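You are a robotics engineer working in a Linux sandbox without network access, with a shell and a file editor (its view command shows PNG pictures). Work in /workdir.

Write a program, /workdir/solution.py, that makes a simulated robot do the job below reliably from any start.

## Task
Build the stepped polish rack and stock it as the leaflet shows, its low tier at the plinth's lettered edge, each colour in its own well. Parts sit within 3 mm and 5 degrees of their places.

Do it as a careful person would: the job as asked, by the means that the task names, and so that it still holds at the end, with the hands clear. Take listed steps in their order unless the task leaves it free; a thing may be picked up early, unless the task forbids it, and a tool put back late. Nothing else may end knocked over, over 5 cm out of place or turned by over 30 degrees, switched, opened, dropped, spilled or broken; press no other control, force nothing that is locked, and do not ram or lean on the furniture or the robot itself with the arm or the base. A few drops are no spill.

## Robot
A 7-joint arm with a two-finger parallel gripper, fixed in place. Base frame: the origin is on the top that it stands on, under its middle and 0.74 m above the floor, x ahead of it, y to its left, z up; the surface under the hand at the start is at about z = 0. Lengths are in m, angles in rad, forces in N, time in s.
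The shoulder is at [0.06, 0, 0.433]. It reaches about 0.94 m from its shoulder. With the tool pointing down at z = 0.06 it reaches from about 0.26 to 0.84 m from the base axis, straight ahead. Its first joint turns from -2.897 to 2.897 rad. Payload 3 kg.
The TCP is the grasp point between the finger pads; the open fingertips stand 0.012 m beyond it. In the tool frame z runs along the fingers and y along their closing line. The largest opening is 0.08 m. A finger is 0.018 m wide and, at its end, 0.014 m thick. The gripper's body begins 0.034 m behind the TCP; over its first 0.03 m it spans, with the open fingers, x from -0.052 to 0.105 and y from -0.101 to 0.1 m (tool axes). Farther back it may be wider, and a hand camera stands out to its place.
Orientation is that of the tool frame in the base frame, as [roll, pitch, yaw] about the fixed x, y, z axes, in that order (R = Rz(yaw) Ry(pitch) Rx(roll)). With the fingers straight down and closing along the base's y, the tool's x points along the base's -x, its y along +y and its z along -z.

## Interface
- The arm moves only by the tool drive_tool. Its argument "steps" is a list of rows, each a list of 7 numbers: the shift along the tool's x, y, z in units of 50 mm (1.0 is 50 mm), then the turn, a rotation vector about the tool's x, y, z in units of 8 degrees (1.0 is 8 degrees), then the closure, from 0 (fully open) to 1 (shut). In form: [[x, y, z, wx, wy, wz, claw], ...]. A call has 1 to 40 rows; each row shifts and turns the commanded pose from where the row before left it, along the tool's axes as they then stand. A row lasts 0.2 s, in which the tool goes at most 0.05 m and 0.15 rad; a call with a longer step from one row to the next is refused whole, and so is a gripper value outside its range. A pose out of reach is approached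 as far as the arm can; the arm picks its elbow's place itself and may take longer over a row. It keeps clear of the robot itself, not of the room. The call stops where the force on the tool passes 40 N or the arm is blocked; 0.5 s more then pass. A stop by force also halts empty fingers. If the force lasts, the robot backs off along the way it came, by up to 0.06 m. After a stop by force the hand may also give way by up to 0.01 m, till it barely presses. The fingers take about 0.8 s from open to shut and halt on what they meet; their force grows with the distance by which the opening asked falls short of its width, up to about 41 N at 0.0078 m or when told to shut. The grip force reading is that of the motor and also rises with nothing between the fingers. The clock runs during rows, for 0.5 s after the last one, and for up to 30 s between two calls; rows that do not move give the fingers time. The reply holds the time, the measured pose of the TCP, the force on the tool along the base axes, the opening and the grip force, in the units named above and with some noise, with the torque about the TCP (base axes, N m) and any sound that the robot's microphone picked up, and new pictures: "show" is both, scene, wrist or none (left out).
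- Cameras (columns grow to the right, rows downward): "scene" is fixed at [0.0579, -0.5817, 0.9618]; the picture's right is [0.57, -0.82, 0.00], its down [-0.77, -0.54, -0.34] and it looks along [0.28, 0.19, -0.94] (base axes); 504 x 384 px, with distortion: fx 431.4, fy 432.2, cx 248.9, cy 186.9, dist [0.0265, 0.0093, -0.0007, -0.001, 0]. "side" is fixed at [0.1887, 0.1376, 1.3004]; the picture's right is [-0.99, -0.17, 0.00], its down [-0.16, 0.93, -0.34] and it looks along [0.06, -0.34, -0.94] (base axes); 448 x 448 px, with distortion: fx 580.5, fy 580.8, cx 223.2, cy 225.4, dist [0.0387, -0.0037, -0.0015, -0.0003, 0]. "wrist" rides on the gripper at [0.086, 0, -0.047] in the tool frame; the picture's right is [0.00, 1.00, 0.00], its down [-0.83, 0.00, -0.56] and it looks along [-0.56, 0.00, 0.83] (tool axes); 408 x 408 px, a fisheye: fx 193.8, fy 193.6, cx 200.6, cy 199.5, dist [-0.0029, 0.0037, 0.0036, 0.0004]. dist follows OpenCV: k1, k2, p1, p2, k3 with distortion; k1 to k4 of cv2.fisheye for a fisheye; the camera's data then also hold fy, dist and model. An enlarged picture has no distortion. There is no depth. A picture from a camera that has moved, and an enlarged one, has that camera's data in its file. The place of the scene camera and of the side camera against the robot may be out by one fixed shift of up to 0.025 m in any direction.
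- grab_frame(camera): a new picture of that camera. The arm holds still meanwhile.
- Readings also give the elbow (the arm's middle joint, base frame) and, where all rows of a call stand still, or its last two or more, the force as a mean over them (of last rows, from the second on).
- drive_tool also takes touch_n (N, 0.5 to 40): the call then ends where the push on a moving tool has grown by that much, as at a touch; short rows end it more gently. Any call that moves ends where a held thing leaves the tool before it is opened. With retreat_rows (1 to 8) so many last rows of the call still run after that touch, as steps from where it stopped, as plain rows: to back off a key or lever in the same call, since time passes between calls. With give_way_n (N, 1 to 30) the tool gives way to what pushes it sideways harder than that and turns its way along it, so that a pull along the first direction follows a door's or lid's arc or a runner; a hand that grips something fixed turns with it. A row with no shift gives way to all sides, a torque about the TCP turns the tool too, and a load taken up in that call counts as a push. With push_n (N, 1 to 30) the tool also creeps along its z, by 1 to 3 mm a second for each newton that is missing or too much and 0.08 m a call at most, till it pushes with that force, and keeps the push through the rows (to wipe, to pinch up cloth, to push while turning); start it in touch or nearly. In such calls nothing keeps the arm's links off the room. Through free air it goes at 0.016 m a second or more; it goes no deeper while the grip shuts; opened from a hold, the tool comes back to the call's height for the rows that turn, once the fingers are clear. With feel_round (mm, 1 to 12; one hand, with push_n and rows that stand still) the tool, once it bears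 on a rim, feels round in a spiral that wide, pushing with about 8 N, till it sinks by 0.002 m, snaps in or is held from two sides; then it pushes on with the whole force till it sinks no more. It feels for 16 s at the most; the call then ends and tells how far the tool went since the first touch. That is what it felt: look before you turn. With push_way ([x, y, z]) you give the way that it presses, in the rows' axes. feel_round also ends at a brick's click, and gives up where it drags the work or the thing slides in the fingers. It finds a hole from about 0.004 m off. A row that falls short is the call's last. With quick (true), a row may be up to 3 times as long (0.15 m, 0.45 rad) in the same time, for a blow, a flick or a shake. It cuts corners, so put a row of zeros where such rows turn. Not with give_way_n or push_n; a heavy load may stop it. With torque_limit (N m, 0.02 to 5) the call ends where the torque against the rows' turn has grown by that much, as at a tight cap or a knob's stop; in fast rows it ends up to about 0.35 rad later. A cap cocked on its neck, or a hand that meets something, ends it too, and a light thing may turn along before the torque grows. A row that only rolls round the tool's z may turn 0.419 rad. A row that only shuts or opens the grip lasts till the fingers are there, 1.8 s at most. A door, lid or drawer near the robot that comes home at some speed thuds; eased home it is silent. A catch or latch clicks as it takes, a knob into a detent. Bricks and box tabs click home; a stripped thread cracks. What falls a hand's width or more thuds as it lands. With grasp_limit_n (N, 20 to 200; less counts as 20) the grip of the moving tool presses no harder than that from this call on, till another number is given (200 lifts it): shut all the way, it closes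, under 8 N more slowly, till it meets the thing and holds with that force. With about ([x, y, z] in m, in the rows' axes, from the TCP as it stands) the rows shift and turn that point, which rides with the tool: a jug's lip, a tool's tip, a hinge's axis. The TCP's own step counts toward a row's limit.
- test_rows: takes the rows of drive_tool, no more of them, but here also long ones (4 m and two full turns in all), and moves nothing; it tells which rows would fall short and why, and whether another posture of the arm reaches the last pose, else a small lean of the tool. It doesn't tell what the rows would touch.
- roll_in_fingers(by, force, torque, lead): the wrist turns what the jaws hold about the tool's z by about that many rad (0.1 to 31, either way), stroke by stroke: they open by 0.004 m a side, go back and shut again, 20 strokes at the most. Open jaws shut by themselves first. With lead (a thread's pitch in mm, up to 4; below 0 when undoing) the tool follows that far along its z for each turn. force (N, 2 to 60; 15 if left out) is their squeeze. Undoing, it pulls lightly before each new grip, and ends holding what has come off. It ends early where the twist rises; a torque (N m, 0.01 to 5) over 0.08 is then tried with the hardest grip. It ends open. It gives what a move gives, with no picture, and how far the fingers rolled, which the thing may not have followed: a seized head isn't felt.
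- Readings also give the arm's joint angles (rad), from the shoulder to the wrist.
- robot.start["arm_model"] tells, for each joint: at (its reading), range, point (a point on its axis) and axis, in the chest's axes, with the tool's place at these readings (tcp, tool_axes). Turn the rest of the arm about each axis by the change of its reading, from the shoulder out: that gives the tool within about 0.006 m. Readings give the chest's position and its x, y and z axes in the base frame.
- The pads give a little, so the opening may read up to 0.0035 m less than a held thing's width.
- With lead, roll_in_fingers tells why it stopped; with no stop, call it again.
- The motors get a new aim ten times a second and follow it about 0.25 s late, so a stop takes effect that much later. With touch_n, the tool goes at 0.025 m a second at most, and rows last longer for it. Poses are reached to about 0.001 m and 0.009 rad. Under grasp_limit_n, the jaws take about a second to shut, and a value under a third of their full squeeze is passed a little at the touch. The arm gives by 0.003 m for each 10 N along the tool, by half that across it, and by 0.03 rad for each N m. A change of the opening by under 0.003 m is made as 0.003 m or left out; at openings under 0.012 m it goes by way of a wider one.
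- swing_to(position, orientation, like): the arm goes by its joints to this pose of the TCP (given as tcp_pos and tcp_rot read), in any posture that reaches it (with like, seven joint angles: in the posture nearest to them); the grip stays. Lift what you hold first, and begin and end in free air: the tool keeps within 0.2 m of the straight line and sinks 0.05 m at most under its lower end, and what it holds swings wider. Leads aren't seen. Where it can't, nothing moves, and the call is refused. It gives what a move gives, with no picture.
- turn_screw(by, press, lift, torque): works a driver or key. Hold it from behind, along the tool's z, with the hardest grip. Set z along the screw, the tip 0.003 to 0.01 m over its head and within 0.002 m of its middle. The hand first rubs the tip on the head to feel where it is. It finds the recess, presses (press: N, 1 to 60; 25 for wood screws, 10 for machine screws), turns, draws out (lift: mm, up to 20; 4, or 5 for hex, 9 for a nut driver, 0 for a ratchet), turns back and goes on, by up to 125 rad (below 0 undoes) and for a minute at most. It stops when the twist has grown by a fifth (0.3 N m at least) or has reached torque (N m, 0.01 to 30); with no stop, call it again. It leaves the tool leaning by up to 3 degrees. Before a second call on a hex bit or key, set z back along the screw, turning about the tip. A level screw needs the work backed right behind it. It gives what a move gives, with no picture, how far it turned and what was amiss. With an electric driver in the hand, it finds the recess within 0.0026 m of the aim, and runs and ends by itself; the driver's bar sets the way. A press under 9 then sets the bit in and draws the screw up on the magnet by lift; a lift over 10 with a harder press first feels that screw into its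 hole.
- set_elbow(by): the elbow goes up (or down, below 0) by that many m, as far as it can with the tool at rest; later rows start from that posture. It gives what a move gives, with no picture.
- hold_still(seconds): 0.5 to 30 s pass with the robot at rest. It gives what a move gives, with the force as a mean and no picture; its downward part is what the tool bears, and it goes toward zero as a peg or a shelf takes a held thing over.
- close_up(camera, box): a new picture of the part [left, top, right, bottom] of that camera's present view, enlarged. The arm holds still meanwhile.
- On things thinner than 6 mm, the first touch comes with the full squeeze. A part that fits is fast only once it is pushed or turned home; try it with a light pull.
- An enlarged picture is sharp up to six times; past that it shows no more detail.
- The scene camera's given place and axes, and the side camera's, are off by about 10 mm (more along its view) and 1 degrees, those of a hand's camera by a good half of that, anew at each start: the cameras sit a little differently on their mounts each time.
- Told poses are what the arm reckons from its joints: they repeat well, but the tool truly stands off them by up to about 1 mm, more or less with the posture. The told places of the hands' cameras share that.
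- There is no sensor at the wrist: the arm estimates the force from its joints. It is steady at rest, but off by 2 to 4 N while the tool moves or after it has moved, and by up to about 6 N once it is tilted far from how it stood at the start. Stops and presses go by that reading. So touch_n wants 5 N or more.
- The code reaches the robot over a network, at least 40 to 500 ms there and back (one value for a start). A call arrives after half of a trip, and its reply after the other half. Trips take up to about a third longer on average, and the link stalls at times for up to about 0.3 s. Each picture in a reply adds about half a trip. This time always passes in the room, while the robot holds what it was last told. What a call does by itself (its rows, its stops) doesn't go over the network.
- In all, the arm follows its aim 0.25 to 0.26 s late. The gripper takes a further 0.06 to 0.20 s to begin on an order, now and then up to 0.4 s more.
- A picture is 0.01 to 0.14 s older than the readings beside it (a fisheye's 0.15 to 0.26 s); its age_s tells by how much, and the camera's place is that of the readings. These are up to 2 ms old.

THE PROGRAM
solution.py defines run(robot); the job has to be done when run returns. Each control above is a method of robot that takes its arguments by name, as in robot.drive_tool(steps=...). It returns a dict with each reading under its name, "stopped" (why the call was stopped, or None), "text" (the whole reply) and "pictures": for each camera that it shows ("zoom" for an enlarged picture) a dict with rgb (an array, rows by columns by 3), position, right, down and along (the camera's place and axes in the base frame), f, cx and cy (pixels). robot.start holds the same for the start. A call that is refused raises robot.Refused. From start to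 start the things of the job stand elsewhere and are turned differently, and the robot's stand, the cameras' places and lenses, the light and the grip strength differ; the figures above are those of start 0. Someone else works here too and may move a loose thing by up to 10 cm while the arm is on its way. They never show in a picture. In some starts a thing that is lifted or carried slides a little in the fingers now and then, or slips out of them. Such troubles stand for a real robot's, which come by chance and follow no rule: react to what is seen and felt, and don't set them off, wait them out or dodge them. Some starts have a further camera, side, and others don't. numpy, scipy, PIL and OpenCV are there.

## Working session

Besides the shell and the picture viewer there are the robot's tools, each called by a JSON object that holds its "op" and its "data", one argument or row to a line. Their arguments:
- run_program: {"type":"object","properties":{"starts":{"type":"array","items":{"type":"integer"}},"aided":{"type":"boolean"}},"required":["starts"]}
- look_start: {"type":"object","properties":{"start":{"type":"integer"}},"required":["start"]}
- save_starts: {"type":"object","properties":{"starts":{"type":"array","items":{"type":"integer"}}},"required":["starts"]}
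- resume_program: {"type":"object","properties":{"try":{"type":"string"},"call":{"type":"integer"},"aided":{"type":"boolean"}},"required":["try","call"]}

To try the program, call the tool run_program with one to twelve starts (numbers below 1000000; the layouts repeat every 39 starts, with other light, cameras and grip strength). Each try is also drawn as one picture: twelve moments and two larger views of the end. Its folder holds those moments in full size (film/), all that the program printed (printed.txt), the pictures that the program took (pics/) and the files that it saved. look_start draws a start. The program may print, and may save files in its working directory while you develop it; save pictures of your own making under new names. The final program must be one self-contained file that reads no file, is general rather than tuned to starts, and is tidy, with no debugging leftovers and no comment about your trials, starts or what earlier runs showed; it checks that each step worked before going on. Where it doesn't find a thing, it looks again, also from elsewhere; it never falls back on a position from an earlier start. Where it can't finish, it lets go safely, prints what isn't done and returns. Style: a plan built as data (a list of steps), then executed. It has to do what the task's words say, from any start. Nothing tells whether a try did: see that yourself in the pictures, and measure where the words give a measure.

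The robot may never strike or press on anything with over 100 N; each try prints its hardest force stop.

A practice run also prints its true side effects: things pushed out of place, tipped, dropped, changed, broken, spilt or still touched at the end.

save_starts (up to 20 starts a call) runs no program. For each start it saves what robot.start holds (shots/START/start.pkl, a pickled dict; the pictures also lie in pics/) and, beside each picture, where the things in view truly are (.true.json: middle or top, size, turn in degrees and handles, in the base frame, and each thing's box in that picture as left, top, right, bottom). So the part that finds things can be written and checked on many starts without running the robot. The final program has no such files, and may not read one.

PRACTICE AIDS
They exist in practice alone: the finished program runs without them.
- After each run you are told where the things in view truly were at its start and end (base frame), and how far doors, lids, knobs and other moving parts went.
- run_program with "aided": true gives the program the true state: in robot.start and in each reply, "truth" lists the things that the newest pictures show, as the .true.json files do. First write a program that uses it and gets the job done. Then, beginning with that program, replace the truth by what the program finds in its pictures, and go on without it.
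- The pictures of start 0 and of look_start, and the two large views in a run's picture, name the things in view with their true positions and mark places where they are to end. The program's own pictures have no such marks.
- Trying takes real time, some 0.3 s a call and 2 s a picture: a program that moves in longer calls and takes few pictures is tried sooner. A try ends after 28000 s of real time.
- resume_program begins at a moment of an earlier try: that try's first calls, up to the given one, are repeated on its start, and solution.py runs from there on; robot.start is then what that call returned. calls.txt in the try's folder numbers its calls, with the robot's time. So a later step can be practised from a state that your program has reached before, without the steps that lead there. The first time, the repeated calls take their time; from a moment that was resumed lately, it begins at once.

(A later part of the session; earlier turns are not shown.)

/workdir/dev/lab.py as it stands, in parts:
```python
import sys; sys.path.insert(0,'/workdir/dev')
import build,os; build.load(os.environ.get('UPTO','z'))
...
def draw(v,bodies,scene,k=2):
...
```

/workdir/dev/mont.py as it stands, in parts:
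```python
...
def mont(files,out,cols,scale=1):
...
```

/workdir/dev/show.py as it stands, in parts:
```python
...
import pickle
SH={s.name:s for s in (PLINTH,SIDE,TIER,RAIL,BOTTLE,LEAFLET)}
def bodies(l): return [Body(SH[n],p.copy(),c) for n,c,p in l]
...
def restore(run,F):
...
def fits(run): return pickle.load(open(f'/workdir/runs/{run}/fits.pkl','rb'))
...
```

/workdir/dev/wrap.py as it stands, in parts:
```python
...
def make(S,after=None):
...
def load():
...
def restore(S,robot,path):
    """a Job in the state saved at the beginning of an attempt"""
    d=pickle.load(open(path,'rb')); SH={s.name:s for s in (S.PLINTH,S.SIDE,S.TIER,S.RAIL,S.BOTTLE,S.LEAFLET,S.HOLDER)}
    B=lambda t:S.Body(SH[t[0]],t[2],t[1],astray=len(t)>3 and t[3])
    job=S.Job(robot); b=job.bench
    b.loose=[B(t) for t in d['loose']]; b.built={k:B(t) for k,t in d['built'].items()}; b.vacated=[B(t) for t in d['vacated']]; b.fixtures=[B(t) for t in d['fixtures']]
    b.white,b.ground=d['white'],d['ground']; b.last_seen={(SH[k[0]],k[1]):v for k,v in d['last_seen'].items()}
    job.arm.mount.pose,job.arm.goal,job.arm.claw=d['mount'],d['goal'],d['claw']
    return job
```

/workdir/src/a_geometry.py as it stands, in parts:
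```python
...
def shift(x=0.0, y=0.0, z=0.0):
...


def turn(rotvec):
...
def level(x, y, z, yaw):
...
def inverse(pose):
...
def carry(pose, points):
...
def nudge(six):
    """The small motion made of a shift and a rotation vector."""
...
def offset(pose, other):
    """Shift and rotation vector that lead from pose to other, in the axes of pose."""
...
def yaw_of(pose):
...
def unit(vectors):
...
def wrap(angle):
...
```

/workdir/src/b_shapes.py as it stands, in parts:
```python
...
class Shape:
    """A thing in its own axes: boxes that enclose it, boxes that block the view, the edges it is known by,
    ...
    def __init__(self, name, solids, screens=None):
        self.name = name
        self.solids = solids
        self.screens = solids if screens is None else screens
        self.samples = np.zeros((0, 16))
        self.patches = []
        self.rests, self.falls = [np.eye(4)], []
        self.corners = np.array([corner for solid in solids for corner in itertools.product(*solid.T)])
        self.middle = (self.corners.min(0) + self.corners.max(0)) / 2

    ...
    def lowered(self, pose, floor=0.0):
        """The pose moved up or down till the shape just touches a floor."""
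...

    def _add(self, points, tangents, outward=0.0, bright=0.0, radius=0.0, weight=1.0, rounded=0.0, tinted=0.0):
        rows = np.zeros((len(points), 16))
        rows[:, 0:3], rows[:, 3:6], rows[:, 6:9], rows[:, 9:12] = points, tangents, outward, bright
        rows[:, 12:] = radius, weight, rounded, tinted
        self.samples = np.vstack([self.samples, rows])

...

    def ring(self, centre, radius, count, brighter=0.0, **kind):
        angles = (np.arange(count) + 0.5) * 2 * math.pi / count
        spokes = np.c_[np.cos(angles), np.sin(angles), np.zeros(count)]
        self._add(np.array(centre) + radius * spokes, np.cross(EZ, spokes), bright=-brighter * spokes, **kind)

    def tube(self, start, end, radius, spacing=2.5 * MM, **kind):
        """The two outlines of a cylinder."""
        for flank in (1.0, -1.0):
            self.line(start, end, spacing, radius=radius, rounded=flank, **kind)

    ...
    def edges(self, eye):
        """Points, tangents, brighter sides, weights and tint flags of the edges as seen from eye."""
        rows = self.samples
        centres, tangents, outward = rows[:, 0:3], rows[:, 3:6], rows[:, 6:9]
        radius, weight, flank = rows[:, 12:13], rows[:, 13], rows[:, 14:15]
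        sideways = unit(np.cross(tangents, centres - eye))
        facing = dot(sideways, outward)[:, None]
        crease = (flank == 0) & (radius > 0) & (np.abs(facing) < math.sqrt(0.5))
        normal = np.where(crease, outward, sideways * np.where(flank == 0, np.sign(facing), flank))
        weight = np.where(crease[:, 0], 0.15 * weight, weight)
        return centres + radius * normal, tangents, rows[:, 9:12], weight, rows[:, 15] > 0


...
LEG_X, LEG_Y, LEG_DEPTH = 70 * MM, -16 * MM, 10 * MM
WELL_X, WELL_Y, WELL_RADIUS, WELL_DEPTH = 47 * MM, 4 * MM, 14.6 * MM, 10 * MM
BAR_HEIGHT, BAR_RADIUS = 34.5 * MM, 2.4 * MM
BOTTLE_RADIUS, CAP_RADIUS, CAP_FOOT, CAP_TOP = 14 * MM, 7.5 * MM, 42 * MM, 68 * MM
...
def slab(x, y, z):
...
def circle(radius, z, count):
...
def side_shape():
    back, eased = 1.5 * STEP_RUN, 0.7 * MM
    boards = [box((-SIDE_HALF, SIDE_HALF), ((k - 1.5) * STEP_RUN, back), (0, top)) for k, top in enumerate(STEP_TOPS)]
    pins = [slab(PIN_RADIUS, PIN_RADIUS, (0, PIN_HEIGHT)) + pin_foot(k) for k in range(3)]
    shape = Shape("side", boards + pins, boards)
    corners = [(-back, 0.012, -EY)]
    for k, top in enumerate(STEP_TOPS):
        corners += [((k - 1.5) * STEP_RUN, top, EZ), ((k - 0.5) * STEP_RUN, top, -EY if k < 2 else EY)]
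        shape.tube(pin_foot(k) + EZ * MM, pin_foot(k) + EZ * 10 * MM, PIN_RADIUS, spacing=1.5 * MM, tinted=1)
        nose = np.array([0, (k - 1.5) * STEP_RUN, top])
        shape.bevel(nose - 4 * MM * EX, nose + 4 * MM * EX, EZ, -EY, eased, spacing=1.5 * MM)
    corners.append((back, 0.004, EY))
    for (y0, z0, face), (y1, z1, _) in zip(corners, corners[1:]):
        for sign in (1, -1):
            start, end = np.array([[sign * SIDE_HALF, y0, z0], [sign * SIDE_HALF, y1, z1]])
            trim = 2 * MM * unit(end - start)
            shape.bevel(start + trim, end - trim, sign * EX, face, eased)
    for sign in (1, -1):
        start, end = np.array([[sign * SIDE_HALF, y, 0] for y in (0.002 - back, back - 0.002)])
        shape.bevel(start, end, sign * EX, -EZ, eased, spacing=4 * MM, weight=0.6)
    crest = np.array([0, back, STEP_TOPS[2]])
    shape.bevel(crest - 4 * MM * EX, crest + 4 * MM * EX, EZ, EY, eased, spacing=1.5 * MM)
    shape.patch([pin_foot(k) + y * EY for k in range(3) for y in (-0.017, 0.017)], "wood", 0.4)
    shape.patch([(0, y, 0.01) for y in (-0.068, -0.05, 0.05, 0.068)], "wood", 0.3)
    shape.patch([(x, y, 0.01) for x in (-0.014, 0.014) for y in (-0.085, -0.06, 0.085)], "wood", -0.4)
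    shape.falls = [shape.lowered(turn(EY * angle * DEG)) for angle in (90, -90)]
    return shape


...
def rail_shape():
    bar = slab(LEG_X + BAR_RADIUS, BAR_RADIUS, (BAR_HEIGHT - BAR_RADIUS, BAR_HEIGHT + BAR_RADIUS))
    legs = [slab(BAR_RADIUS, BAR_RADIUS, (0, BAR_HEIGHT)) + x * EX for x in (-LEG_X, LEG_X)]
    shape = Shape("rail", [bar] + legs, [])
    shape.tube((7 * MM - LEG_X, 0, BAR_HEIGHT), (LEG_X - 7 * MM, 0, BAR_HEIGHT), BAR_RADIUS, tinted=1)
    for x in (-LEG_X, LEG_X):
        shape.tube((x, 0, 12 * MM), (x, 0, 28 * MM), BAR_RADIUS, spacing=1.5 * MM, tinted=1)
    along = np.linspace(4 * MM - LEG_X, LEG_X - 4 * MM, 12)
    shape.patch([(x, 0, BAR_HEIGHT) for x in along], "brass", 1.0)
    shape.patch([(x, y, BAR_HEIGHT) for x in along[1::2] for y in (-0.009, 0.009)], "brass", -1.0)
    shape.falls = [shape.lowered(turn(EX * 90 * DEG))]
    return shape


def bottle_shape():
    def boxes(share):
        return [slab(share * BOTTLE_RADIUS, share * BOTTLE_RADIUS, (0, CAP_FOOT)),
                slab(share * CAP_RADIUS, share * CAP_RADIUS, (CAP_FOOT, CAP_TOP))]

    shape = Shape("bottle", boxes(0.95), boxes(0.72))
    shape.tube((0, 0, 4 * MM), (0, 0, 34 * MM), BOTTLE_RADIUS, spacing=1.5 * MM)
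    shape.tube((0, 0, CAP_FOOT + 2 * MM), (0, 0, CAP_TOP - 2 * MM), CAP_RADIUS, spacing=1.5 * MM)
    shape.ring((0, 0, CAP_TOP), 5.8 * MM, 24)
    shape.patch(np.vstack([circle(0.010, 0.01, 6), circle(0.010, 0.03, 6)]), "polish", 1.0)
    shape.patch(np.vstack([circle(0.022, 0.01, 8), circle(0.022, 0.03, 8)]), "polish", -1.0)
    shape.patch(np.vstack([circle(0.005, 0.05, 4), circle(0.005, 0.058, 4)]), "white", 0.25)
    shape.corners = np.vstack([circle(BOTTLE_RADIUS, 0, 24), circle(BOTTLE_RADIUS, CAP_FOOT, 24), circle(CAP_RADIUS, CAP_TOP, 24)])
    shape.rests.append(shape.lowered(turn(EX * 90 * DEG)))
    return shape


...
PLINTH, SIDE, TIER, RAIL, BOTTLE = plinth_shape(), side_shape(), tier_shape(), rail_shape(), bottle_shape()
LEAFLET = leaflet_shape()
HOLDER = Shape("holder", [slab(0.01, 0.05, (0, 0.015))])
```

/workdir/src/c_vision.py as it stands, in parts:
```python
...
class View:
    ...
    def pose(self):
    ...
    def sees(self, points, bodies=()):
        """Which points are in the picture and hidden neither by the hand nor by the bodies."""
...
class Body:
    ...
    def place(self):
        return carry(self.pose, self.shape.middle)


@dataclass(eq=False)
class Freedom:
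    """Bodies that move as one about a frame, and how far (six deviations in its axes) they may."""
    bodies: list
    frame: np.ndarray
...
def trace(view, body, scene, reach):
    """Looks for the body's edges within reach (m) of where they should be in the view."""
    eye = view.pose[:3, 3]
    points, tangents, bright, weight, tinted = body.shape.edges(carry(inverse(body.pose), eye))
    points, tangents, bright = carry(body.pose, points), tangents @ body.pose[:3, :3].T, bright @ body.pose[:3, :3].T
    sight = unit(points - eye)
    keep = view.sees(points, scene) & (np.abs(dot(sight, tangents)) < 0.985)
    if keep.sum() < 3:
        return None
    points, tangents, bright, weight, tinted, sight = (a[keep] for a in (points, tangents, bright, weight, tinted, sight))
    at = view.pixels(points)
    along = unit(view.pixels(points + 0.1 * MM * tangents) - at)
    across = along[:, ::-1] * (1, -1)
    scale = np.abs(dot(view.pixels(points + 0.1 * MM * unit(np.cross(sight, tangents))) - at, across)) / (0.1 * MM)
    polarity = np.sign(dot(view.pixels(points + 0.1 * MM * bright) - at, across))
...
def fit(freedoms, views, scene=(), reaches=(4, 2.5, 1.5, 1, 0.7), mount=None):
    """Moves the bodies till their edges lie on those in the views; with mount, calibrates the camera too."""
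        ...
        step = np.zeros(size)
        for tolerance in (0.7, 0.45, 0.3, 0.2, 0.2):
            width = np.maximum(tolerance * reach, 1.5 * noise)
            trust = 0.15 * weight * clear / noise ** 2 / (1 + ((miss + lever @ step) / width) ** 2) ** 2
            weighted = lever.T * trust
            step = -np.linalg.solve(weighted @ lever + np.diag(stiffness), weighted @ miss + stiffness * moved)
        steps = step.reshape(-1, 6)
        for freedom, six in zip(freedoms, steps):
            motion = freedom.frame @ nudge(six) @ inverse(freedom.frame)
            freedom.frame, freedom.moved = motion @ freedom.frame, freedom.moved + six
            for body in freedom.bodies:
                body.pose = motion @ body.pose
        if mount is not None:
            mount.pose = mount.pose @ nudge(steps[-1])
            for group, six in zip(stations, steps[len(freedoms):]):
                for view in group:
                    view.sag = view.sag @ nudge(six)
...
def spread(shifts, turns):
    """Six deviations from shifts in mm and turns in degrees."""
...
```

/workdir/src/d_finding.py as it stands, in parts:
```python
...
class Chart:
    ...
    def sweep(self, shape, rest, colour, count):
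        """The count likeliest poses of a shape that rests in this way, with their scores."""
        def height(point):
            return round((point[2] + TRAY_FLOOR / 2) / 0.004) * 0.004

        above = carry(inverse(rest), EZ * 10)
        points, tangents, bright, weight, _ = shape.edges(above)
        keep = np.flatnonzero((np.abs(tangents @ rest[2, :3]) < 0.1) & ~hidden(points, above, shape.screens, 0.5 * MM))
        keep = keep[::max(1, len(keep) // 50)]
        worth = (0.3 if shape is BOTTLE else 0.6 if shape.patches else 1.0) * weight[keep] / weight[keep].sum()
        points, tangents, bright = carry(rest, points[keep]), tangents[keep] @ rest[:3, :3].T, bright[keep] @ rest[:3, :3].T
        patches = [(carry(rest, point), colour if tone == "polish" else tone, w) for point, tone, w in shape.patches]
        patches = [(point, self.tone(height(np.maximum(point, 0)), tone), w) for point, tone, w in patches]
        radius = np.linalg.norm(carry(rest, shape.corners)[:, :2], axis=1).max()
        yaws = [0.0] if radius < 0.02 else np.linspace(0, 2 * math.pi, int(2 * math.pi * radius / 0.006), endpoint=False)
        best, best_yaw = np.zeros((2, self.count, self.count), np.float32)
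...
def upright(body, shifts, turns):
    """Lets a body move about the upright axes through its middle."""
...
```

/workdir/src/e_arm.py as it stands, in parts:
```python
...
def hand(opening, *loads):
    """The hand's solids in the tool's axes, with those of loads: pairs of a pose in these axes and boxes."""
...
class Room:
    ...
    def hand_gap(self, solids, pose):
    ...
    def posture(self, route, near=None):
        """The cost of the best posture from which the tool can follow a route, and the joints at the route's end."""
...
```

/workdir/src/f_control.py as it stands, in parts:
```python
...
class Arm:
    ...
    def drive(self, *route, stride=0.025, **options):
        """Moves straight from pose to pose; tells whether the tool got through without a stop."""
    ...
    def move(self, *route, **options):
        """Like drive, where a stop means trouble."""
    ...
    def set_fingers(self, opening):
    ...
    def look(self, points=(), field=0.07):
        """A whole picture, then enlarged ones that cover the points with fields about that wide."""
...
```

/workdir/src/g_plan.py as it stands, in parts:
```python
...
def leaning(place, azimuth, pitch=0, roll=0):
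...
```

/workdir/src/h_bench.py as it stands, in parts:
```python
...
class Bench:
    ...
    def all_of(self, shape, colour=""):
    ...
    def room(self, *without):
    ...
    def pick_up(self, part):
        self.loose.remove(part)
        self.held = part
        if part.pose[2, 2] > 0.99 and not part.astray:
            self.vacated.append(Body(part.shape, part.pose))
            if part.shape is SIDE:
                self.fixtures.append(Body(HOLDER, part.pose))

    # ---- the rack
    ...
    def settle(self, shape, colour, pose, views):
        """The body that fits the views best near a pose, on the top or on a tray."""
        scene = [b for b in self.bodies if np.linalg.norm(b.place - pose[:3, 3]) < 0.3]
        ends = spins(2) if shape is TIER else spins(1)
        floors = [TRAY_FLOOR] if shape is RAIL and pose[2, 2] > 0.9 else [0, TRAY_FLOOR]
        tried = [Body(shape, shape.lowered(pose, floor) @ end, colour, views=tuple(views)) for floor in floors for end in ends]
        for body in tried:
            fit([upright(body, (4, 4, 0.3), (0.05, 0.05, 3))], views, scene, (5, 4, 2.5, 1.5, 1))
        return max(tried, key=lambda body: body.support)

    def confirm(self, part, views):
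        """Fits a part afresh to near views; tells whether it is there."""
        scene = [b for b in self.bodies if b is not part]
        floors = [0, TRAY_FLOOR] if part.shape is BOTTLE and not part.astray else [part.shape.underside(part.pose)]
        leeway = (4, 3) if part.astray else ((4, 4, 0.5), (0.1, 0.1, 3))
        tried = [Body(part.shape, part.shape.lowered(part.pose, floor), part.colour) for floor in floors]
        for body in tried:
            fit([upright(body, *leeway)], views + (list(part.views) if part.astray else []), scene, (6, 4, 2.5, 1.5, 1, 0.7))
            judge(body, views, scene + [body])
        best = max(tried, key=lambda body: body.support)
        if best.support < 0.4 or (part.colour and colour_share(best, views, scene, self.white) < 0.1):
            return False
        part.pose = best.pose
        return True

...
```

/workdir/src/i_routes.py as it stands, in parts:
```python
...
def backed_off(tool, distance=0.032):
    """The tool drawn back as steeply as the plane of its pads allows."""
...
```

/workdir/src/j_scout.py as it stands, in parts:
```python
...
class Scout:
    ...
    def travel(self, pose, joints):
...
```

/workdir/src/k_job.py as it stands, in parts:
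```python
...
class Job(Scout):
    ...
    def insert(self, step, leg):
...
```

View /workdir/view/a.png

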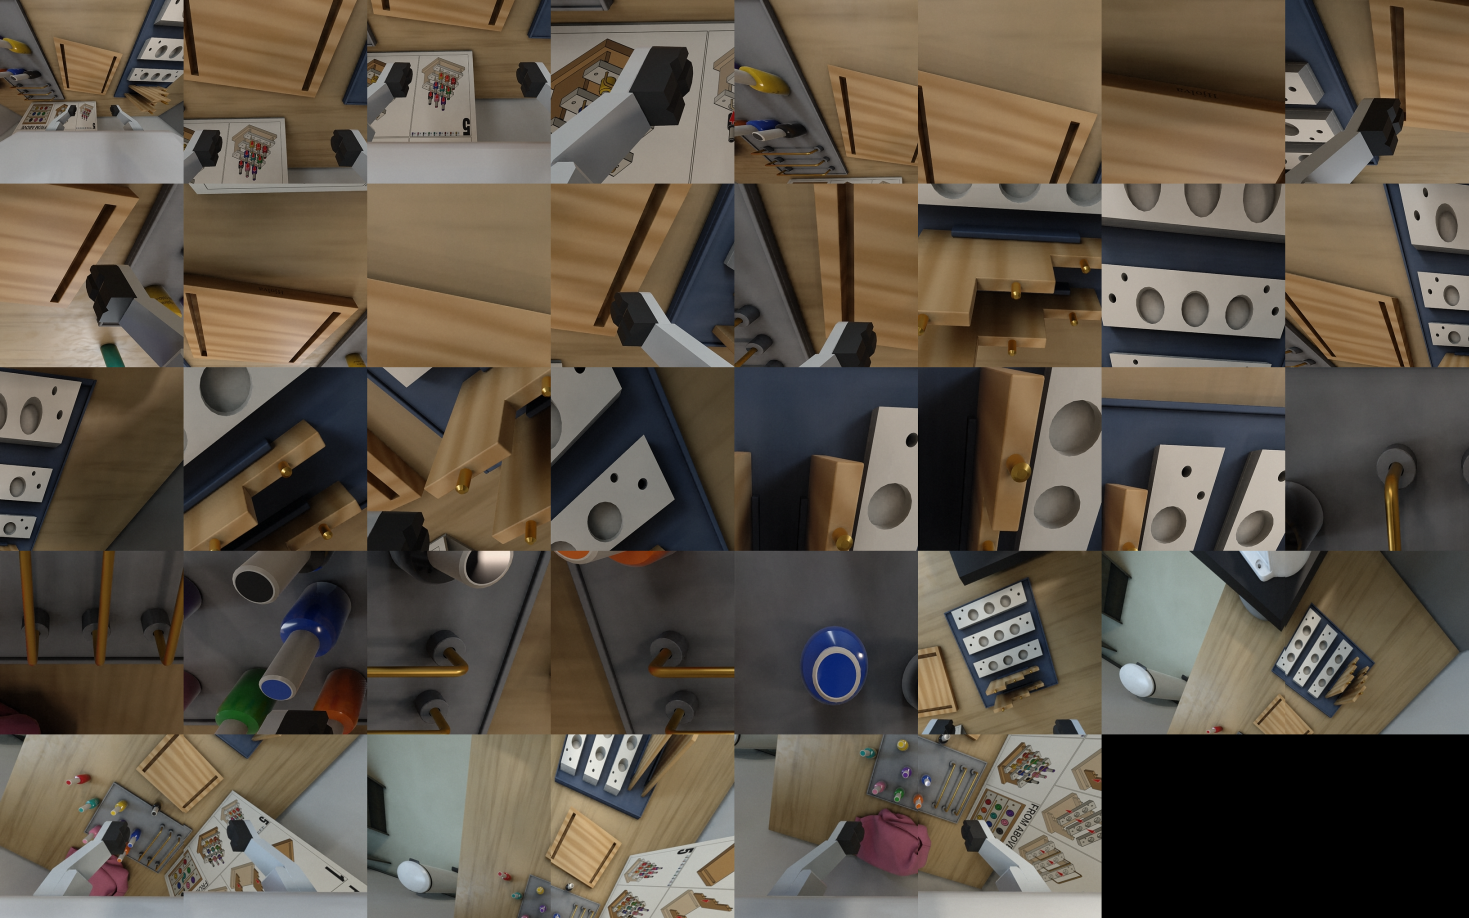

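```bash
cd /workdir; python3 - <<'EOF'
p='src/b_shapes.py'; s=open(p).read()
s=s.replace("np.zeros((0, 16))","np.zeros((0, 17))")
s=s.replace('''    def _add(self, points, tangents, outward=0.0, bright=0.0, radius=0.0, weight=1.0, rounded=0.0, tinted=0.0):
        rows = np.zeros((len(points), 16))
        rows[:, 0:3], rows[:, 3:6], rows[:, 6:9], rows[:, 9:12] = points, tangents, outward, bright
        rows[:, 12:] = radius, weight, rounded, tinted
''','''    def _add(self, points, tangents, outward=0.0, bright=0.0, radius=0.0, weight=1.0, flank=0.0, tinted=0.0, arc=0.0):
        rows = np.zeros((len(points), 17))
        rows[:, 0:3], rows[:, 3:6], rows[:, 6:9], rows[:, 9:12] = points, tangents, outward, bright
        rows[:, 12:16], rows[:, 16] = (radius, weight, flank, tinted), arc
''')
s=s.replace('''    def ring(self, centre, radius, count, brighter=0.0, **kind):
        angles = (np.arange(count) + 0.5) * 2 * math.pi / count
        spokes = np.c_[np.cos(angles), np.sin(angles), np.zeros(count)]
        self._add(np.array(centre) + radius * spokes, np.cross(EZ, spokes), bright=-brighter * spokes, **kind)
''','''    def ring(self, centre, radius, count, brighter=0.0, outer=False, **kind):
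        """A level circle; of an outer one, only the half towards the eye shows."""
        spokes = circle(1, 0, count)
        self._add(np.array(centre) + radius * spokes, np.cross(EZ, spokes), outer * spokes, -brighter * spokes, **kind)

    def knob(self, centre, direction, radius, count, **kind):
        """The outline of a round end that points in a direction."""
        self._add([centre] * count, 0.0, direction, radius=radius, arc=np.linspace(-0.9, 0.9, count), **kind)
''')
s=s.replace("radius=radius, rounded=flank","radius=radius, flank=flank")
s=s.replace('''        radius, weight, flank = rows[:, 12:13], rows[:, 13], rows[:, 14:15]
        sideways = unit(np.cross(tangents, centres - eye))
        facing = dot(sideways, outward)[:, None]
        crease = (flank == 0) & (radius > 0) & (np.abs(facing) < math.sqrt(0.5))
        normal = np.where(crease, outward, sideways * np.where(flank == 0, np.sign(facing), flank))
        weight = np.where(crease[:, 0], 0.15 * weight, weight)
''','''        radius, weight, flank, arc = rows[:, 12:13], rows[:, 13], rows[:, 14:15], rows[:, 16:17]
        sight, knob = unit(centres - eye), ~tangents.any(1, keepdims=True)
        crown = unit(np.cross(sight, outward))
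        tangents = np.where(knob, crown * np.cos(arc) + np.cross(sight, crown) * np.sin(arc), tangents)
        sideways = unit(np.cross(tangents, sight))
        facing = dot(sideways, outward)[:, None]
        crease = ~knob & (flank == 0) & (radius > 0) & (np.abs(facing) < math.sqrt(0.5))
        normal = np.where(crease, outward, sideways * np.where(flank == 0, np.sign(facing), flank))
        weight = np.where(crease[:, 0], 0.15, (radius[:, 0] > 0) | (dot(sight, outward) <= 0)) * weight
        weight *= ~knob[:, 0] | (dot(sight, outward) > -0.2)
''')
s=s.replace('''        shape.tube((x, 0, 12 * MM), (x, 0, 28 * MM), BAR_RADIUS, spacing=1.5 * MM, tinted=1)
''','''        shape.tube((x, 0, 12 * MM), (x, 0, 28 * MM), BAR_RADIUS, spacing=1.5 * MM, tinted=1)
        shape.tube((x, 0, 2 * MM), (x, 0, 12 * MM), BAR_RADIUS, spacing=1.5 * MM, tinted=1, weight=0.7)
        shape.knob((x, 0, MM), -EZ, BAR_RADIUS, 8, tinted=1)
        shape.knob((x - np.sign(x) * BEND * 0.66, 0, BAR_HEIGHT - BEND * 0.06), unit(np.array([np.sign(x), 0, 1.5])), BAR_RADIUS, 6, tinted=1)
''')
s=s.replace("BAR_HEIGHT, BAR_RADIUS = 34.5 * MM, 2.4 * MM","BAR_HEIGHT, BAR_RADIUS, BEND = 34.5 * MM, 2.4 * MM, 5 * MM")
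s=s.replace('''    shape.ring((0, 0, CAP_TOP), 5.8 * MM, 24)
''','''    shape.ring((0, 0, CAP_TOP), 5.8 * MM, 24)
    shape.ring((0, 0, 1.5 * MM), BOTTLE_RADIUS, 40, outer=True)
''')
open(p,'w').write(s)
p='src/c_vision.py'; s=open(p).read()
s=s.replace("keep = view.sees(points, scene) & (np.abs(dot(sight, tangents)) < 0.985)","keep = view.sees(points, scene) & (np.abs(dot(sight, tangents)) < 0.985) & (weight > 0)")
open(p,'w').write(s)
p='src/d_finding.py'; s=open(p).read()
s=s.replace("keep = np.flatnonzero((np.abs(tangents @ rest[2, :3]) < 0.1) & ~hidden","keep = np.flatnonzero((np.abs(tangents @ rest[2, :3]) < 0.1) & (weight > 0) & ~hidden")
open(p,'w').write(s)
EOF
cat > dev/t20.py <<'EOF'
import os; os.environ['FIRST']='-9'
from show import *
run='011_start0'; ims=[]
for n in (254,261,268,289):
    F=[f for f in fits(run) if f['views'][-1][0]==n and f['who']=='fitted'][-1]
    V=restore(run,F); b=bodies(F['after'])[0]; sc=bodies(F['scene']); tool=V[0].tool
    for k in range(2): fit([Freedom([b],tool,spread((2.5,.7,2.5),(8,2.5,1)))],V,sc,(2.5,1.5,1,.7))
    g=inverse(tool)@b.pose@shift(z=BAR_HEIGHT)@turn(EX*np.pi)
    print(n,offset(np.eye(4),g)*1000,offset(np.eye(4),g@turn(EZ*np.pi))*1000,b.support)
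    if n in (254,268): ims+=[draw(v,[b],sc) for v in V[1:4]]
mont(ims,'/workdir/view/a.png',3,.65)
EOF
rm -f view/a.png; cd dev; python3 t20.py
```

```text
254 [-0.8   0.68  0.13 32.52  2.69 -2.76] [  -0.8     0.68    0.13    4.21  -51.04 3138.41] 0.9164926931106472
261 [-0.5   0.66 -0.22 25.24  2.97 -3.15] [  -0.5     0.66   -0.22    4.66  -39.6  3138.18] 0.921612541993281
268 [-0.26  0.61 -0.33 17.01  2.33 -3.55] [  -0.26    0.61   -0.33    3.65  -26.69 3137.93] 0.9207248018120046
289 [ 0.56  0.55 -0.59  7.34 -2.78 -2.54] [   0.56    0.55   -0.59   -4.37  -11.52 3139.03] 0.9174008810572687
```

View /workdir/view/a.png

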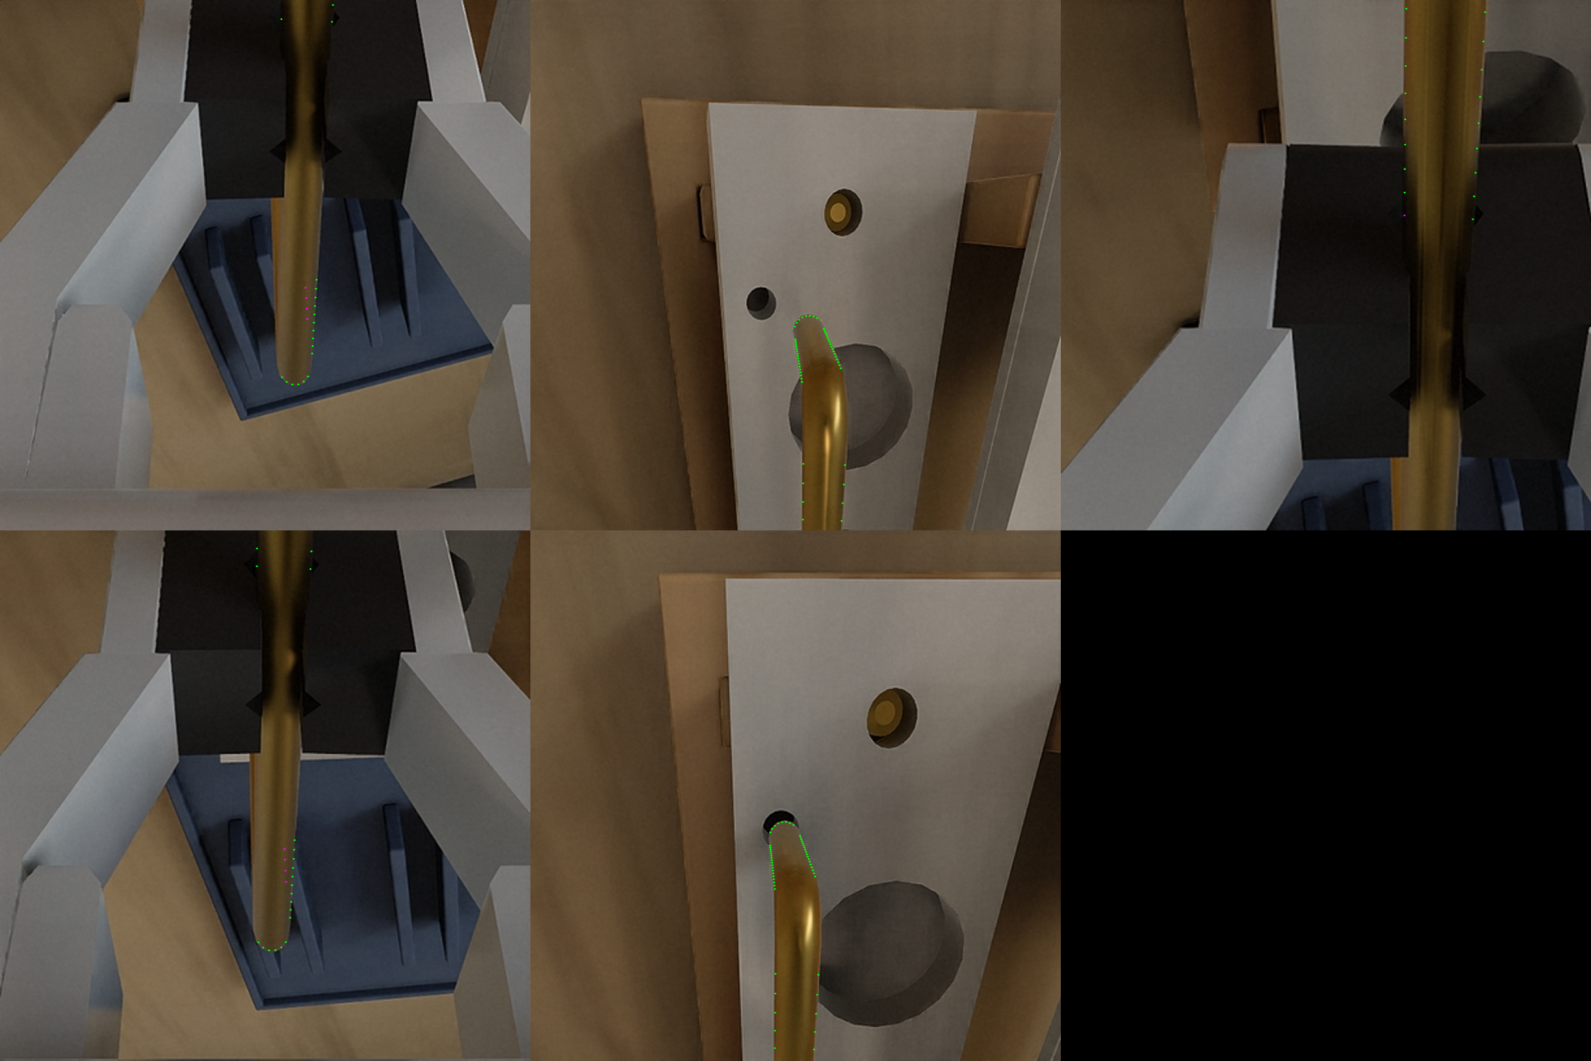

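```bash
cd /workdir; cat > solution.py <<'EOF'
import sys; sys.path.insert(0,'/workdir/dev')
import wrap,numpy as np
def run(robot):
    S=wrap.load()
    def exp(r):
        job=wrap.restore(S,r,'/workdir/runs/011_start0/state_0234.pkl'); arm,b=job.arm,job.bench; MM=S.MM
        part=min(b.all_of(S.RAIL),key=lambda x:x.place[0])
        if part.pose[0,1]>0: part.pose=part.pose@S.turn(S.EZ*np.pi)
        say=S.say
        def measure(tag):
            views=arm.look([S.carry(part.pose,(70*MM,0,10*MM))],.05); tool=views[0].tool
            body=S.Body(S.RAIL,part.pose.copy())
            for k in range(2): S.fit([S.Freedom([body],part.pose@S.shift(z=S.BAR_HEIGHT),S.spread((2.5,1.5,1.),(8,1,1)))],views,b.bodies,(4,2.5,1.5,1,.7))
            part.pose=body.pose
            say(tag,'lean %.1f'%np.degrees(np.arcsin(part.pose[2,1])),'bar',S.carry(part.pose,(0,0,S.BAR_HEIGHT))*1000,'in tool',S.offset(np.eye(4),S.inverse(tool)@part.pose@S.shift(z=S.BAR_HEIGHT)@S.turn(S.EX*np.pi))*1000,'w %.2f'%(arm.opening*1000),'sup %.2f'%body.support)
        arm.set_fingers(.014)
        home=part.pose.copy()
        for i,(roll,dz) in enumerate([(0,0),(10,0),(10,6),(20,0),(0,7),(5,0)]):
            opts=[S.leaning((0,0,S.BAR_HEIGHT),0,0,s*roll)@S.shift(z=-dz*MM) for s in (1,-1)]
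            g=max(opts,key=lambda g:b.room(part).hand_gap(S.hand(.014),home@g))
            say('== roll',roll,'dz',dz,'gap',b.room(part).hand_gap(S.hand(.014),home@g))
            if i==0:
                top=S.shift(z=.03)@home@g; job.travel(top,b.room().posture([top],arm.joints)[1]); measure('before')
                home=S.level(*part.pose[:2,3],S.TRAY_FLOOR,S.yaw_of(part.pose))
            arm.move(S.backed_off(home@g)); arm.drive(home@g,stride=.005,touch_n=7)
            measure('open')
            arm.set_fingers(0); measure('closed')
            start=arm.goal
            arm.move(S.shift(z=.007)@start,stride=.004); part.pose=S.shift(z=.007)@part.pose; measure('lifted 7')
            arm.drive(start,stride=.003,touch_n=7); part.pose=S.shift(z=-.007)@part.pose
            arm.set_fingers(.014); arm.move(S.backed_off(arm.goal))
    wrap.make(S,exp)[0](robot)
EOF
```

```text
(no output)
```

{"op": "resume_program", "data": {
  "try": "011_start0",
  "call": 225
}}

```text
start 0: the program ran to its end; ended at 474 s after 103 calls; force stops 0; side effects: none; picture: runs/012_start0/film.png
truly, at the start (base frame, m): rack plinth middle [0.336, -0.321, 0.01], turned 80.0 degrees; stepped side middle [0.393, -0.045, 0.066], turned 178.0 degrees; stepped side middle [0.443, -0.047, 0.066], turned 178.0 degrees; rack tier middle [0.191, -0.036, 0.016], turned -92.0 degrees; guard rail middle [0.38, -0.58, 0.026], turned -90.0 degrees; gel polish middle [0.113, -0.644, 0.034], turned -50.0 degrees; gel polish middle [0.323, -0.646, 0.042], turned -90.0 degrees; gel polish middle [0.255, -0.515, 0.042], turned 93.0 degrees; rack tier middle [0.265, -0.039, 0.016], turned -92.0 degrees; guard rail middle [0.415, -0.58, 0.026], turned -90.0 degrees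; gel polish middle [0.265, -0.646, 0.042], turned -90.0 degrees; gel polish middle [0.079, -0.515, 0.034], turned -29.0 degrees; gel polish middle [0.323, -0.58, 0.042], turned -90.0 degrees; rack tier middle [0.339, -0.043, 0.016], turned -92.0 degrees; guard rail middle [0.45, -0.58, 0.026], turned -90.0 degrees; gel polish middle [0.238, -0.573, 0.042], turned 47.0 degrees
truly, at the end (base frame, m): rack plinth middle [0.336, -0.321, 0.01], turned 80.0 degrees; stepped side middle [0.321, -0.404, 0.065], turned 80.0 degrees; stepped side middle [0.351, -0.237, 0.065], turned 80.0 degrees; rack tier middle [0.287, -0.312, 0.119], turned 80.0 degrees; guard rail middle [0.38, -0.579, 0.026], turned -90.0 degrees; gel polish middle [0.113, -0.644, 0.034], turned -50.0 degrees; gel polish middle [0.322, -0.646, 0.042], turned -90.0 degrees; gel polish middle [0.253, -0.515, 0.042], turned 93.0 degrees; rack tier middle [0.336, -0.32, 0.084], turned 80.0 degrees; guard rail middle [0.414, -0.579, 0.026], turned -90.0 degrees; gel polish middle [0.264, -0.646, 0.042], turned -90.0 degrees; gel polish middle [0.079, -0.515, 0.034], turned -29.0 degrees; gel polish middle [0.322, -0.58, 0.042], turned -90.0 degrees; rack tier middle [0.385, -0.33, 0.049], turned 80.0 degrees; guard rail middle [0.449, -0.579, 0.026], turned -90.0 degrees; gel polish middle [0.237, -0.573, 0.042], turned 47.0 degrees
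solution.py:15: RuntimeWarning: invalid value encountered in arcsin
  say(tag,'lean %.1f'%np.degrees(np.arcsin(part.pose[2,1])),'bar',S.carry(part.pose,(0,0,S.BAR_HEIGHT))*1000,'in tool',S.offset(np.eye(4),S.inverse(tool)@part.pose@S.shift(z=S.BAR_HEIGHT)@S.turn(S.EX*np.pi))*1000,'w %.2f'%(arm.opening*1000),'sup %.2f'%body.support)
```

```bash
cd /workdir; grep -v "^   fit" runs/012_start0/log.txt | cut -c1-200
```

```text
== roll 0 dz 0 gap 0.0006170219922927503
before lean -0.4 bar [ 381.29 -580.62   41.98] in tool [  0.83  -0.1   30.98 -10.65   9.32  14.26] w 13.60 sup 0.83
open lean -0.2 bar [ 381.31 -581.37   41.84] in tool [-0.64  0.23  0.41 -7.39 -0.68  0.95] w 13.60 sup 0.85
closed lean 1.2 bar [ 381.72 -581.3    41.34] in tool [-0.57  0.68  0.91 18.42 -8.43  2.68] w 4.00 sup 0.90
lifted 7 lean 1.1 bar [ 381.79 -580.39   49.15] in tool [ 0.35  0.7   0.42 16.51 -2.49 -0.57] w 4.00 sup 0.94
== roll 10 dz 0 gap 0.004634698539136284
open lean 1.6 bar [ 381.21 -583.97   41.51] in tool [  -3.37    0.31    0.61 -148.7    11.04    5.23] w 14.00 sup 0.62
closed lean nan bar [ 382.3  -583.59   35.82] in tool [ -3.12   0.98   6.74 -95.03  19.47   2.86] w 4.00 sup 0.00
lifted 7 lean nan bar [ 382.3  -583.59   42.82] in tool [ -3.21   0.94   6.06 -94.99  19.7    3.14] w 4.10 sup 0.00
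== roll 10 dz 6 gap 0.004644980968869363
open lean nan bar [ 382.3  -583.59   35.82] in tool [ -3.08   2.19  11.68 -98.9   14.52   4.31] w 14.10 sup 0.00
closed lean nan bar [ 382.3  -583.59   35.82] in tool [ -3.12   1.18  11.93 -94.86  15.58   3.03] w 4.10 sup 0.00
lifted 7 lean nan bar [ 382.3  -583.59   42.82] in tool [ -3.04   1.5   11.79 -95.58  13.44   3.3 ] w 4.10 sup 0.00
== roll 20 dz 0 gap 0.0027477883578047486
open lean nan bar [ 382.3  -583.59   35.82] in tool [  -3.4     2.68    5.27 -274.78   16.54   -1.21] w 14.10 sup 0.00
closed lean nan bar [ 382.3  -583.59   35.82] in tool [  -3.62    1.17    5.95 -270.16   17.91   -0.09] w 4.40 sup 0.00
lifted 7 lean nan bar [ 382.3  -583.59   42.82] in tool [  -3.58    1.14    5.44 -271.07   16.82    0.18] w 4.30 sup 0.00
== roll 0 dz 7 gap 0.007509269596933644
open lean nan bar [ 382.3  -583.59   35.82] in tool [-3.06  0.55 12.63 69.3  18.27  7.8 ] w 14.20 sup 0.00
closed lean nan bar [ 382.3  -583.59   35.82] in tool [-3.27  1.36 12.76 73.92 12.91  6.01] w 4.10 sup 0.00
lifted 7 lean nan bar [ 382.3  -583.59   42.82] in tool [-3.03  1.37 12.83 75.93 13.65  6.73] w 4.10 sup 0.00
== roll 5 dz 0 gap 0.004989589955000963
open lean nan bar [ 382.3  -583.59   35.82] in tool [ -2.61   1.56   5.56 -13.57  17.73   3.13] w 14.10 sup 0.00
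closed lean nan bar [ 382.3  -583.59   35.82] in tool [ -2.6    1.55   5.46 -13.45  17.81   3.06] w 4.00 sup 0.00
lifted 7 lean nan bar [ 382.3  -583.59   42.82] in tool [ -2.82   1.57   5.54 -13.32  17.58   2.85] w 4.00 sup 0.00
real 212 s, clock 474, calls 103
```

```bash
cd /workdir; python3 - <<'EOF'
p='src/c_vision.py'; s=open(p).read()
s=s.replace("motion = freedom.frame @ nudge(six) @ inverse(freedom.frame)","motion = freedom.frame @ nudge(six) @ np.linalg.inv(freedom.frame)")
s=s.replace('''        return carry(self.pose, self.shape.middle)
''','''        return carry(self.pose, self.shape.middle)

    @property
    def holders(self):
        """The holder on its tray that a loose part of this kind stands in, if it is upright."""
        return [Body(self.shape.holder, self.pose)] if self.shape.holder and self.pose[2, 2] > 0.99 and not self.astray else []
''')
open(p,'w').write(s)
p='src/b_shapes.py'; s=open(p).read()
s=s.replace("        self.rests, self.falls = [np.eye(4)], []\n","        self.rests, self.falls, self.holder = [np.eye(4)], [], None\n")
s=s.replace('''    shape.falls = [shape.lowered(turn(EY * angle * DEG)) for angle in (90, -90)]
''','''    shape.falls = [shape.lowered(turn(EY * angle * DEG)) for angle in (90, -90)]
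    shape.holder = Shape("jaws", [slab(0.01, 0.05, (0, 0.015))])
''')
s=s.replace('''    shape.falls = [shape.lowered(turn(EX * 90 * DEG))]
''','''    shape.falls = [shape.lowered(turn(EX * 90 * DEG))]
    shape.holder = Shape("bushings", [slab(0.008, 0.008, (0, 0.011)) + x * EX for x in (-LEG_X, LEG_X)])
''')
s=s.replace('''HOLDER = Shape("holder", [slab(0.01, 0.05, (0, 0.015))])\n''','')
open(p,'w').write(s)
p='src/h_bench.py'; s=open(p).read()
s=s.replace('''            if part.shape is SIDE:
                self.fixtures.append(Body(HOLDER, part.pose))
''','''        self.fixtures += part.holders
''')
s=s.replace("(0.05, 0.05, 3))], views, scene, (5,","(0.05, 0.05, 3))], views, scene + body.holders, (5,")
s=s.replace("        scene = [b for b in self.bodies if b is not part]\n","        scene = [b for b in self.bodies if b is not part] + part.holders\n")
open(p,'w').write(s)
p='dev/wrap.py'; s=open(p).read()
s=s.replace("S.LEAFLET,S.HOLDER)}","S.LEAFLET,S.SIDE.holder,S.RAIL.holder)}; SH['holder']=S.SIDE.holder")
open(p,'w').write(s)
p='dev/show.py'; s=open(p).read()
s=s.replace("BOTTLE,LEAFLET)}","BOTTLE,LEAFLET,SIDE.holder,RAIL.holder)}")
open(p,'w').write(s)
s=open('solution.py').read()
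s=s.replace("views,b.bodies,","views,[x for x in b.bodies if x is not part]+[S.Body(S.RAIL.holder,home)],").replace("            measure('open')\n","").replace("[(0,0),(10,0),(10,6),(20,0),(0,7),(5,0)]","[(10,0),(10,6),(20,0),(20,6),(0,7),(5,0)]")
open('solution.py','w').write(s)
EOF
```

```text
(no output)
```

{"op": "resume_program", "data": {
  "try": "011_start0",
  "call": 225
}}

```text
start 0: the program ran to its end; ended at 464 s after 85 calls; force stops 0; side effects: none; picture: runs/013_start0/film.png
truly, at the start (base frame, m): rack plinth middle [0.336, -0.321, 0.01], turned 80.0 degrees; stepped side middle [0.393, -0.045, 0.066], turned 178.0 degrees; stepped side middle [0.443, -0.047, 0.066], turned 178.0 degrees; rack tier middle [0.191, -0.036, 0.016], turned -92.0 degrees; guard rail middle [0.38, -0.58, 0.026], turned -90.0 degrees; gel polish middle [0.113, -0.644, 0.034], turned -50.0 degrees; gel polish middle [0.323, -0.646, 0.042], turned -90.0 degrees; gel polish middle [0.255, -0.515, 0.042], turned 93.0 degrees; rack tier middle [0.265, -0.039, 0.016], turned -92.0 degrees; guard rail middle [0.415, -0.58, 0.026], turned -90.0 degrees; gel polish middle [0.265, -0.646, 0.042], turned -90.0 degrees; gel polish middle [0.079, -0.515, 0.034], turned -29.0 degrees; gel polish middle [0.323, -0.58, 0.042], turned -90.0 degrees; rack tier middle [0.339, -0.043, 0.016], turned -92.0 degrees; guard rail middle [0.45, -0.58, 0.026], turned -90.0 degrees; gel polish middle [0.238, -0.573, 0.042], turned 47.0 degrees
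truly, at the end (base frame, m): rack plinth middle [0.336, -0.321, 0.01], turned 80.0 degrees; stepped side middle [0.321, -0.404, 0.065], turned 80.0 degrees; stepped side middle [0.351, -0.237, 0.065], turned 80.0 degrees; rack tier middle [0.287, -0.312, 0.119], turned 80.0 degrees; guard rail middle [0.378, -0.579, 0.026], turned -90.0 degrees; gel polish middle [0.113, -0.644, 0.034], turned -50.0 degrees; gel polish middle [0.32, -0.645, 0.042], turned -90.0 degrees; gel polish middle [0.252, -0.515, 0.042], turned 93.0 degrees; rack tier middle [0.336, -0.32, 0.084], turned 80.0 degrees; guard rail middle [0.412, -0.579, 0.026], turned -90.0 degrees; gel polish middle [0.262, -0.646, 0.042], turned -90.0 degrees; gel polish middle [0.079, -0.515, 0.034], turned -29.0 degrees; gel polish middle [0.32, -0.579, 0.042], turned -90.0 degrees; rack tier middle [0.385, -0.33, 0.049], turned 80.0 degrees; guard rail middle [0.447, -0.579, 0.026], turned -90.0 degrees; gel polish middle [0.235, -0.573, 0.042], turned 48.0 degrees
```

```bash
cd /workdir; grep -v "^   fit" runs/013_start0/log.txt | cut -c1-200
```

```text
== roll 10 dz 0 gap 0.004963539892540354
before lean 4.4 bar [ 381.25 -580.26   41.24] in tool [  1.16   5.42  30.9  -94.22  -3.34  13.27] w 13.60 sup 0.94
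closed lean -0.2 bar [ 380.27 -580.     41.37] in tool [   0.67    0.71    1.33 -169.01   -5.84    1.93] w 4.30 sup 0.92
lifted 7 lean 2.0 bar [ 380.57 -579.38   47.66] in tool [   0.82    0.66    1.21 -132.54  -10.24    1.5 ] w 4.10 sup 0.97
== roll 10 dz 6 gap 0.007548066204207133
closed lean 1.8 bar [ 380.79 -579.63   41.15] in tool [   0.89    0.79    7.39 -135.69  -15.57   -0.43] w 4.10 sup 0.96
lifted 7 lean 3.3 bar [ 380.41 -579.47   47.89] in tool [   0.84    0.8     7.13 -109.81  -13.86   -1.12] w 4.10 sup 0.95
== roll 20 dz 0 gap 0.0028015194148441162
closed lean 4.3 bar [ 380.84 -579.47   41.88] in tool [   1.44    0.8     0.2  -267.63   -3.56   -0.67] w 4.50 sup 0.85
lifted 7 lean 4.8 bar [ 381.1  -579.52   49.06] in tool [   1.28    0.95   -0.62 -259.31    4.07   -4.42] w 4.40 sup 0.92
== roll 20 dz 6 gap 0.005527789311234217
closed lean 3.3 bar [ 380.01 -579.11   41.7 ] in tool [   1.21    0.65    6.2  -286.68   -9.22    0.53] w 4.70 sup 0.95
lifted 7 lean 6.4 bar [ 380.4  -579.67   48.7 ] in tool [   1.02    0.72    6.19 -230.69   -3.8    -1.25] w 4.50 sup 0.96
== roll 0 dz 7 gap 0.007509269596933654
closed lean 2.7 bar [ 378.7  -579.41   42.13] in tool [ 1.52  0.79  6.3  45.88  0.56 -2.23] w 4.10 sup 0.92
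lifted 7 lean 2.5 bar [ 378.56 -579.69   48.85] in tool [ 1.32  0.7   6.66 42.32 -3.87  0.76] w 4.00 sup 0.96
== roll 5 dz 0 gap 0.004731592440313945
closed lean 3.4 bar [ 378.64 -578.78   41.6 ] in tool [  1.59   0.71  -0.05 -27.82 -15.42   0.05] w 4.10 sup 0.95
lifted 7 lean 3.4 bar [ 379.19 -579.28   48.41] in tool [  1.38   0.77  -0.18 -27.9  -13.83  -1.75] w 4.10 sup 0.95
real 185 s, clock 464, calls 85
```

```bash
cd /workdir; rm -f view/a.png; cat > dev/t21.py <<'EOF'
import os; os.environ['FIRST']='0'
from show import *
run='011_start0'; ims=[]
for n in (85,):
    F=[f for f in fits(run) if f['views'][-1][0]==n and f['who']=='fitted'][-1]
    V=restore(run,F); b=bodies(F['after'])[0]; sc=bodies(F['scene']); tool=V[0].tool
    ims+=[draw(v,[b]+[x for x in sc if x.shape is PLINTH],sc+[b]) for v in V]
mont(ims,'/workdir/view/a.png',3,.68)
EOF
cd dev; python3 t21.py
```

```text
(no output)
```

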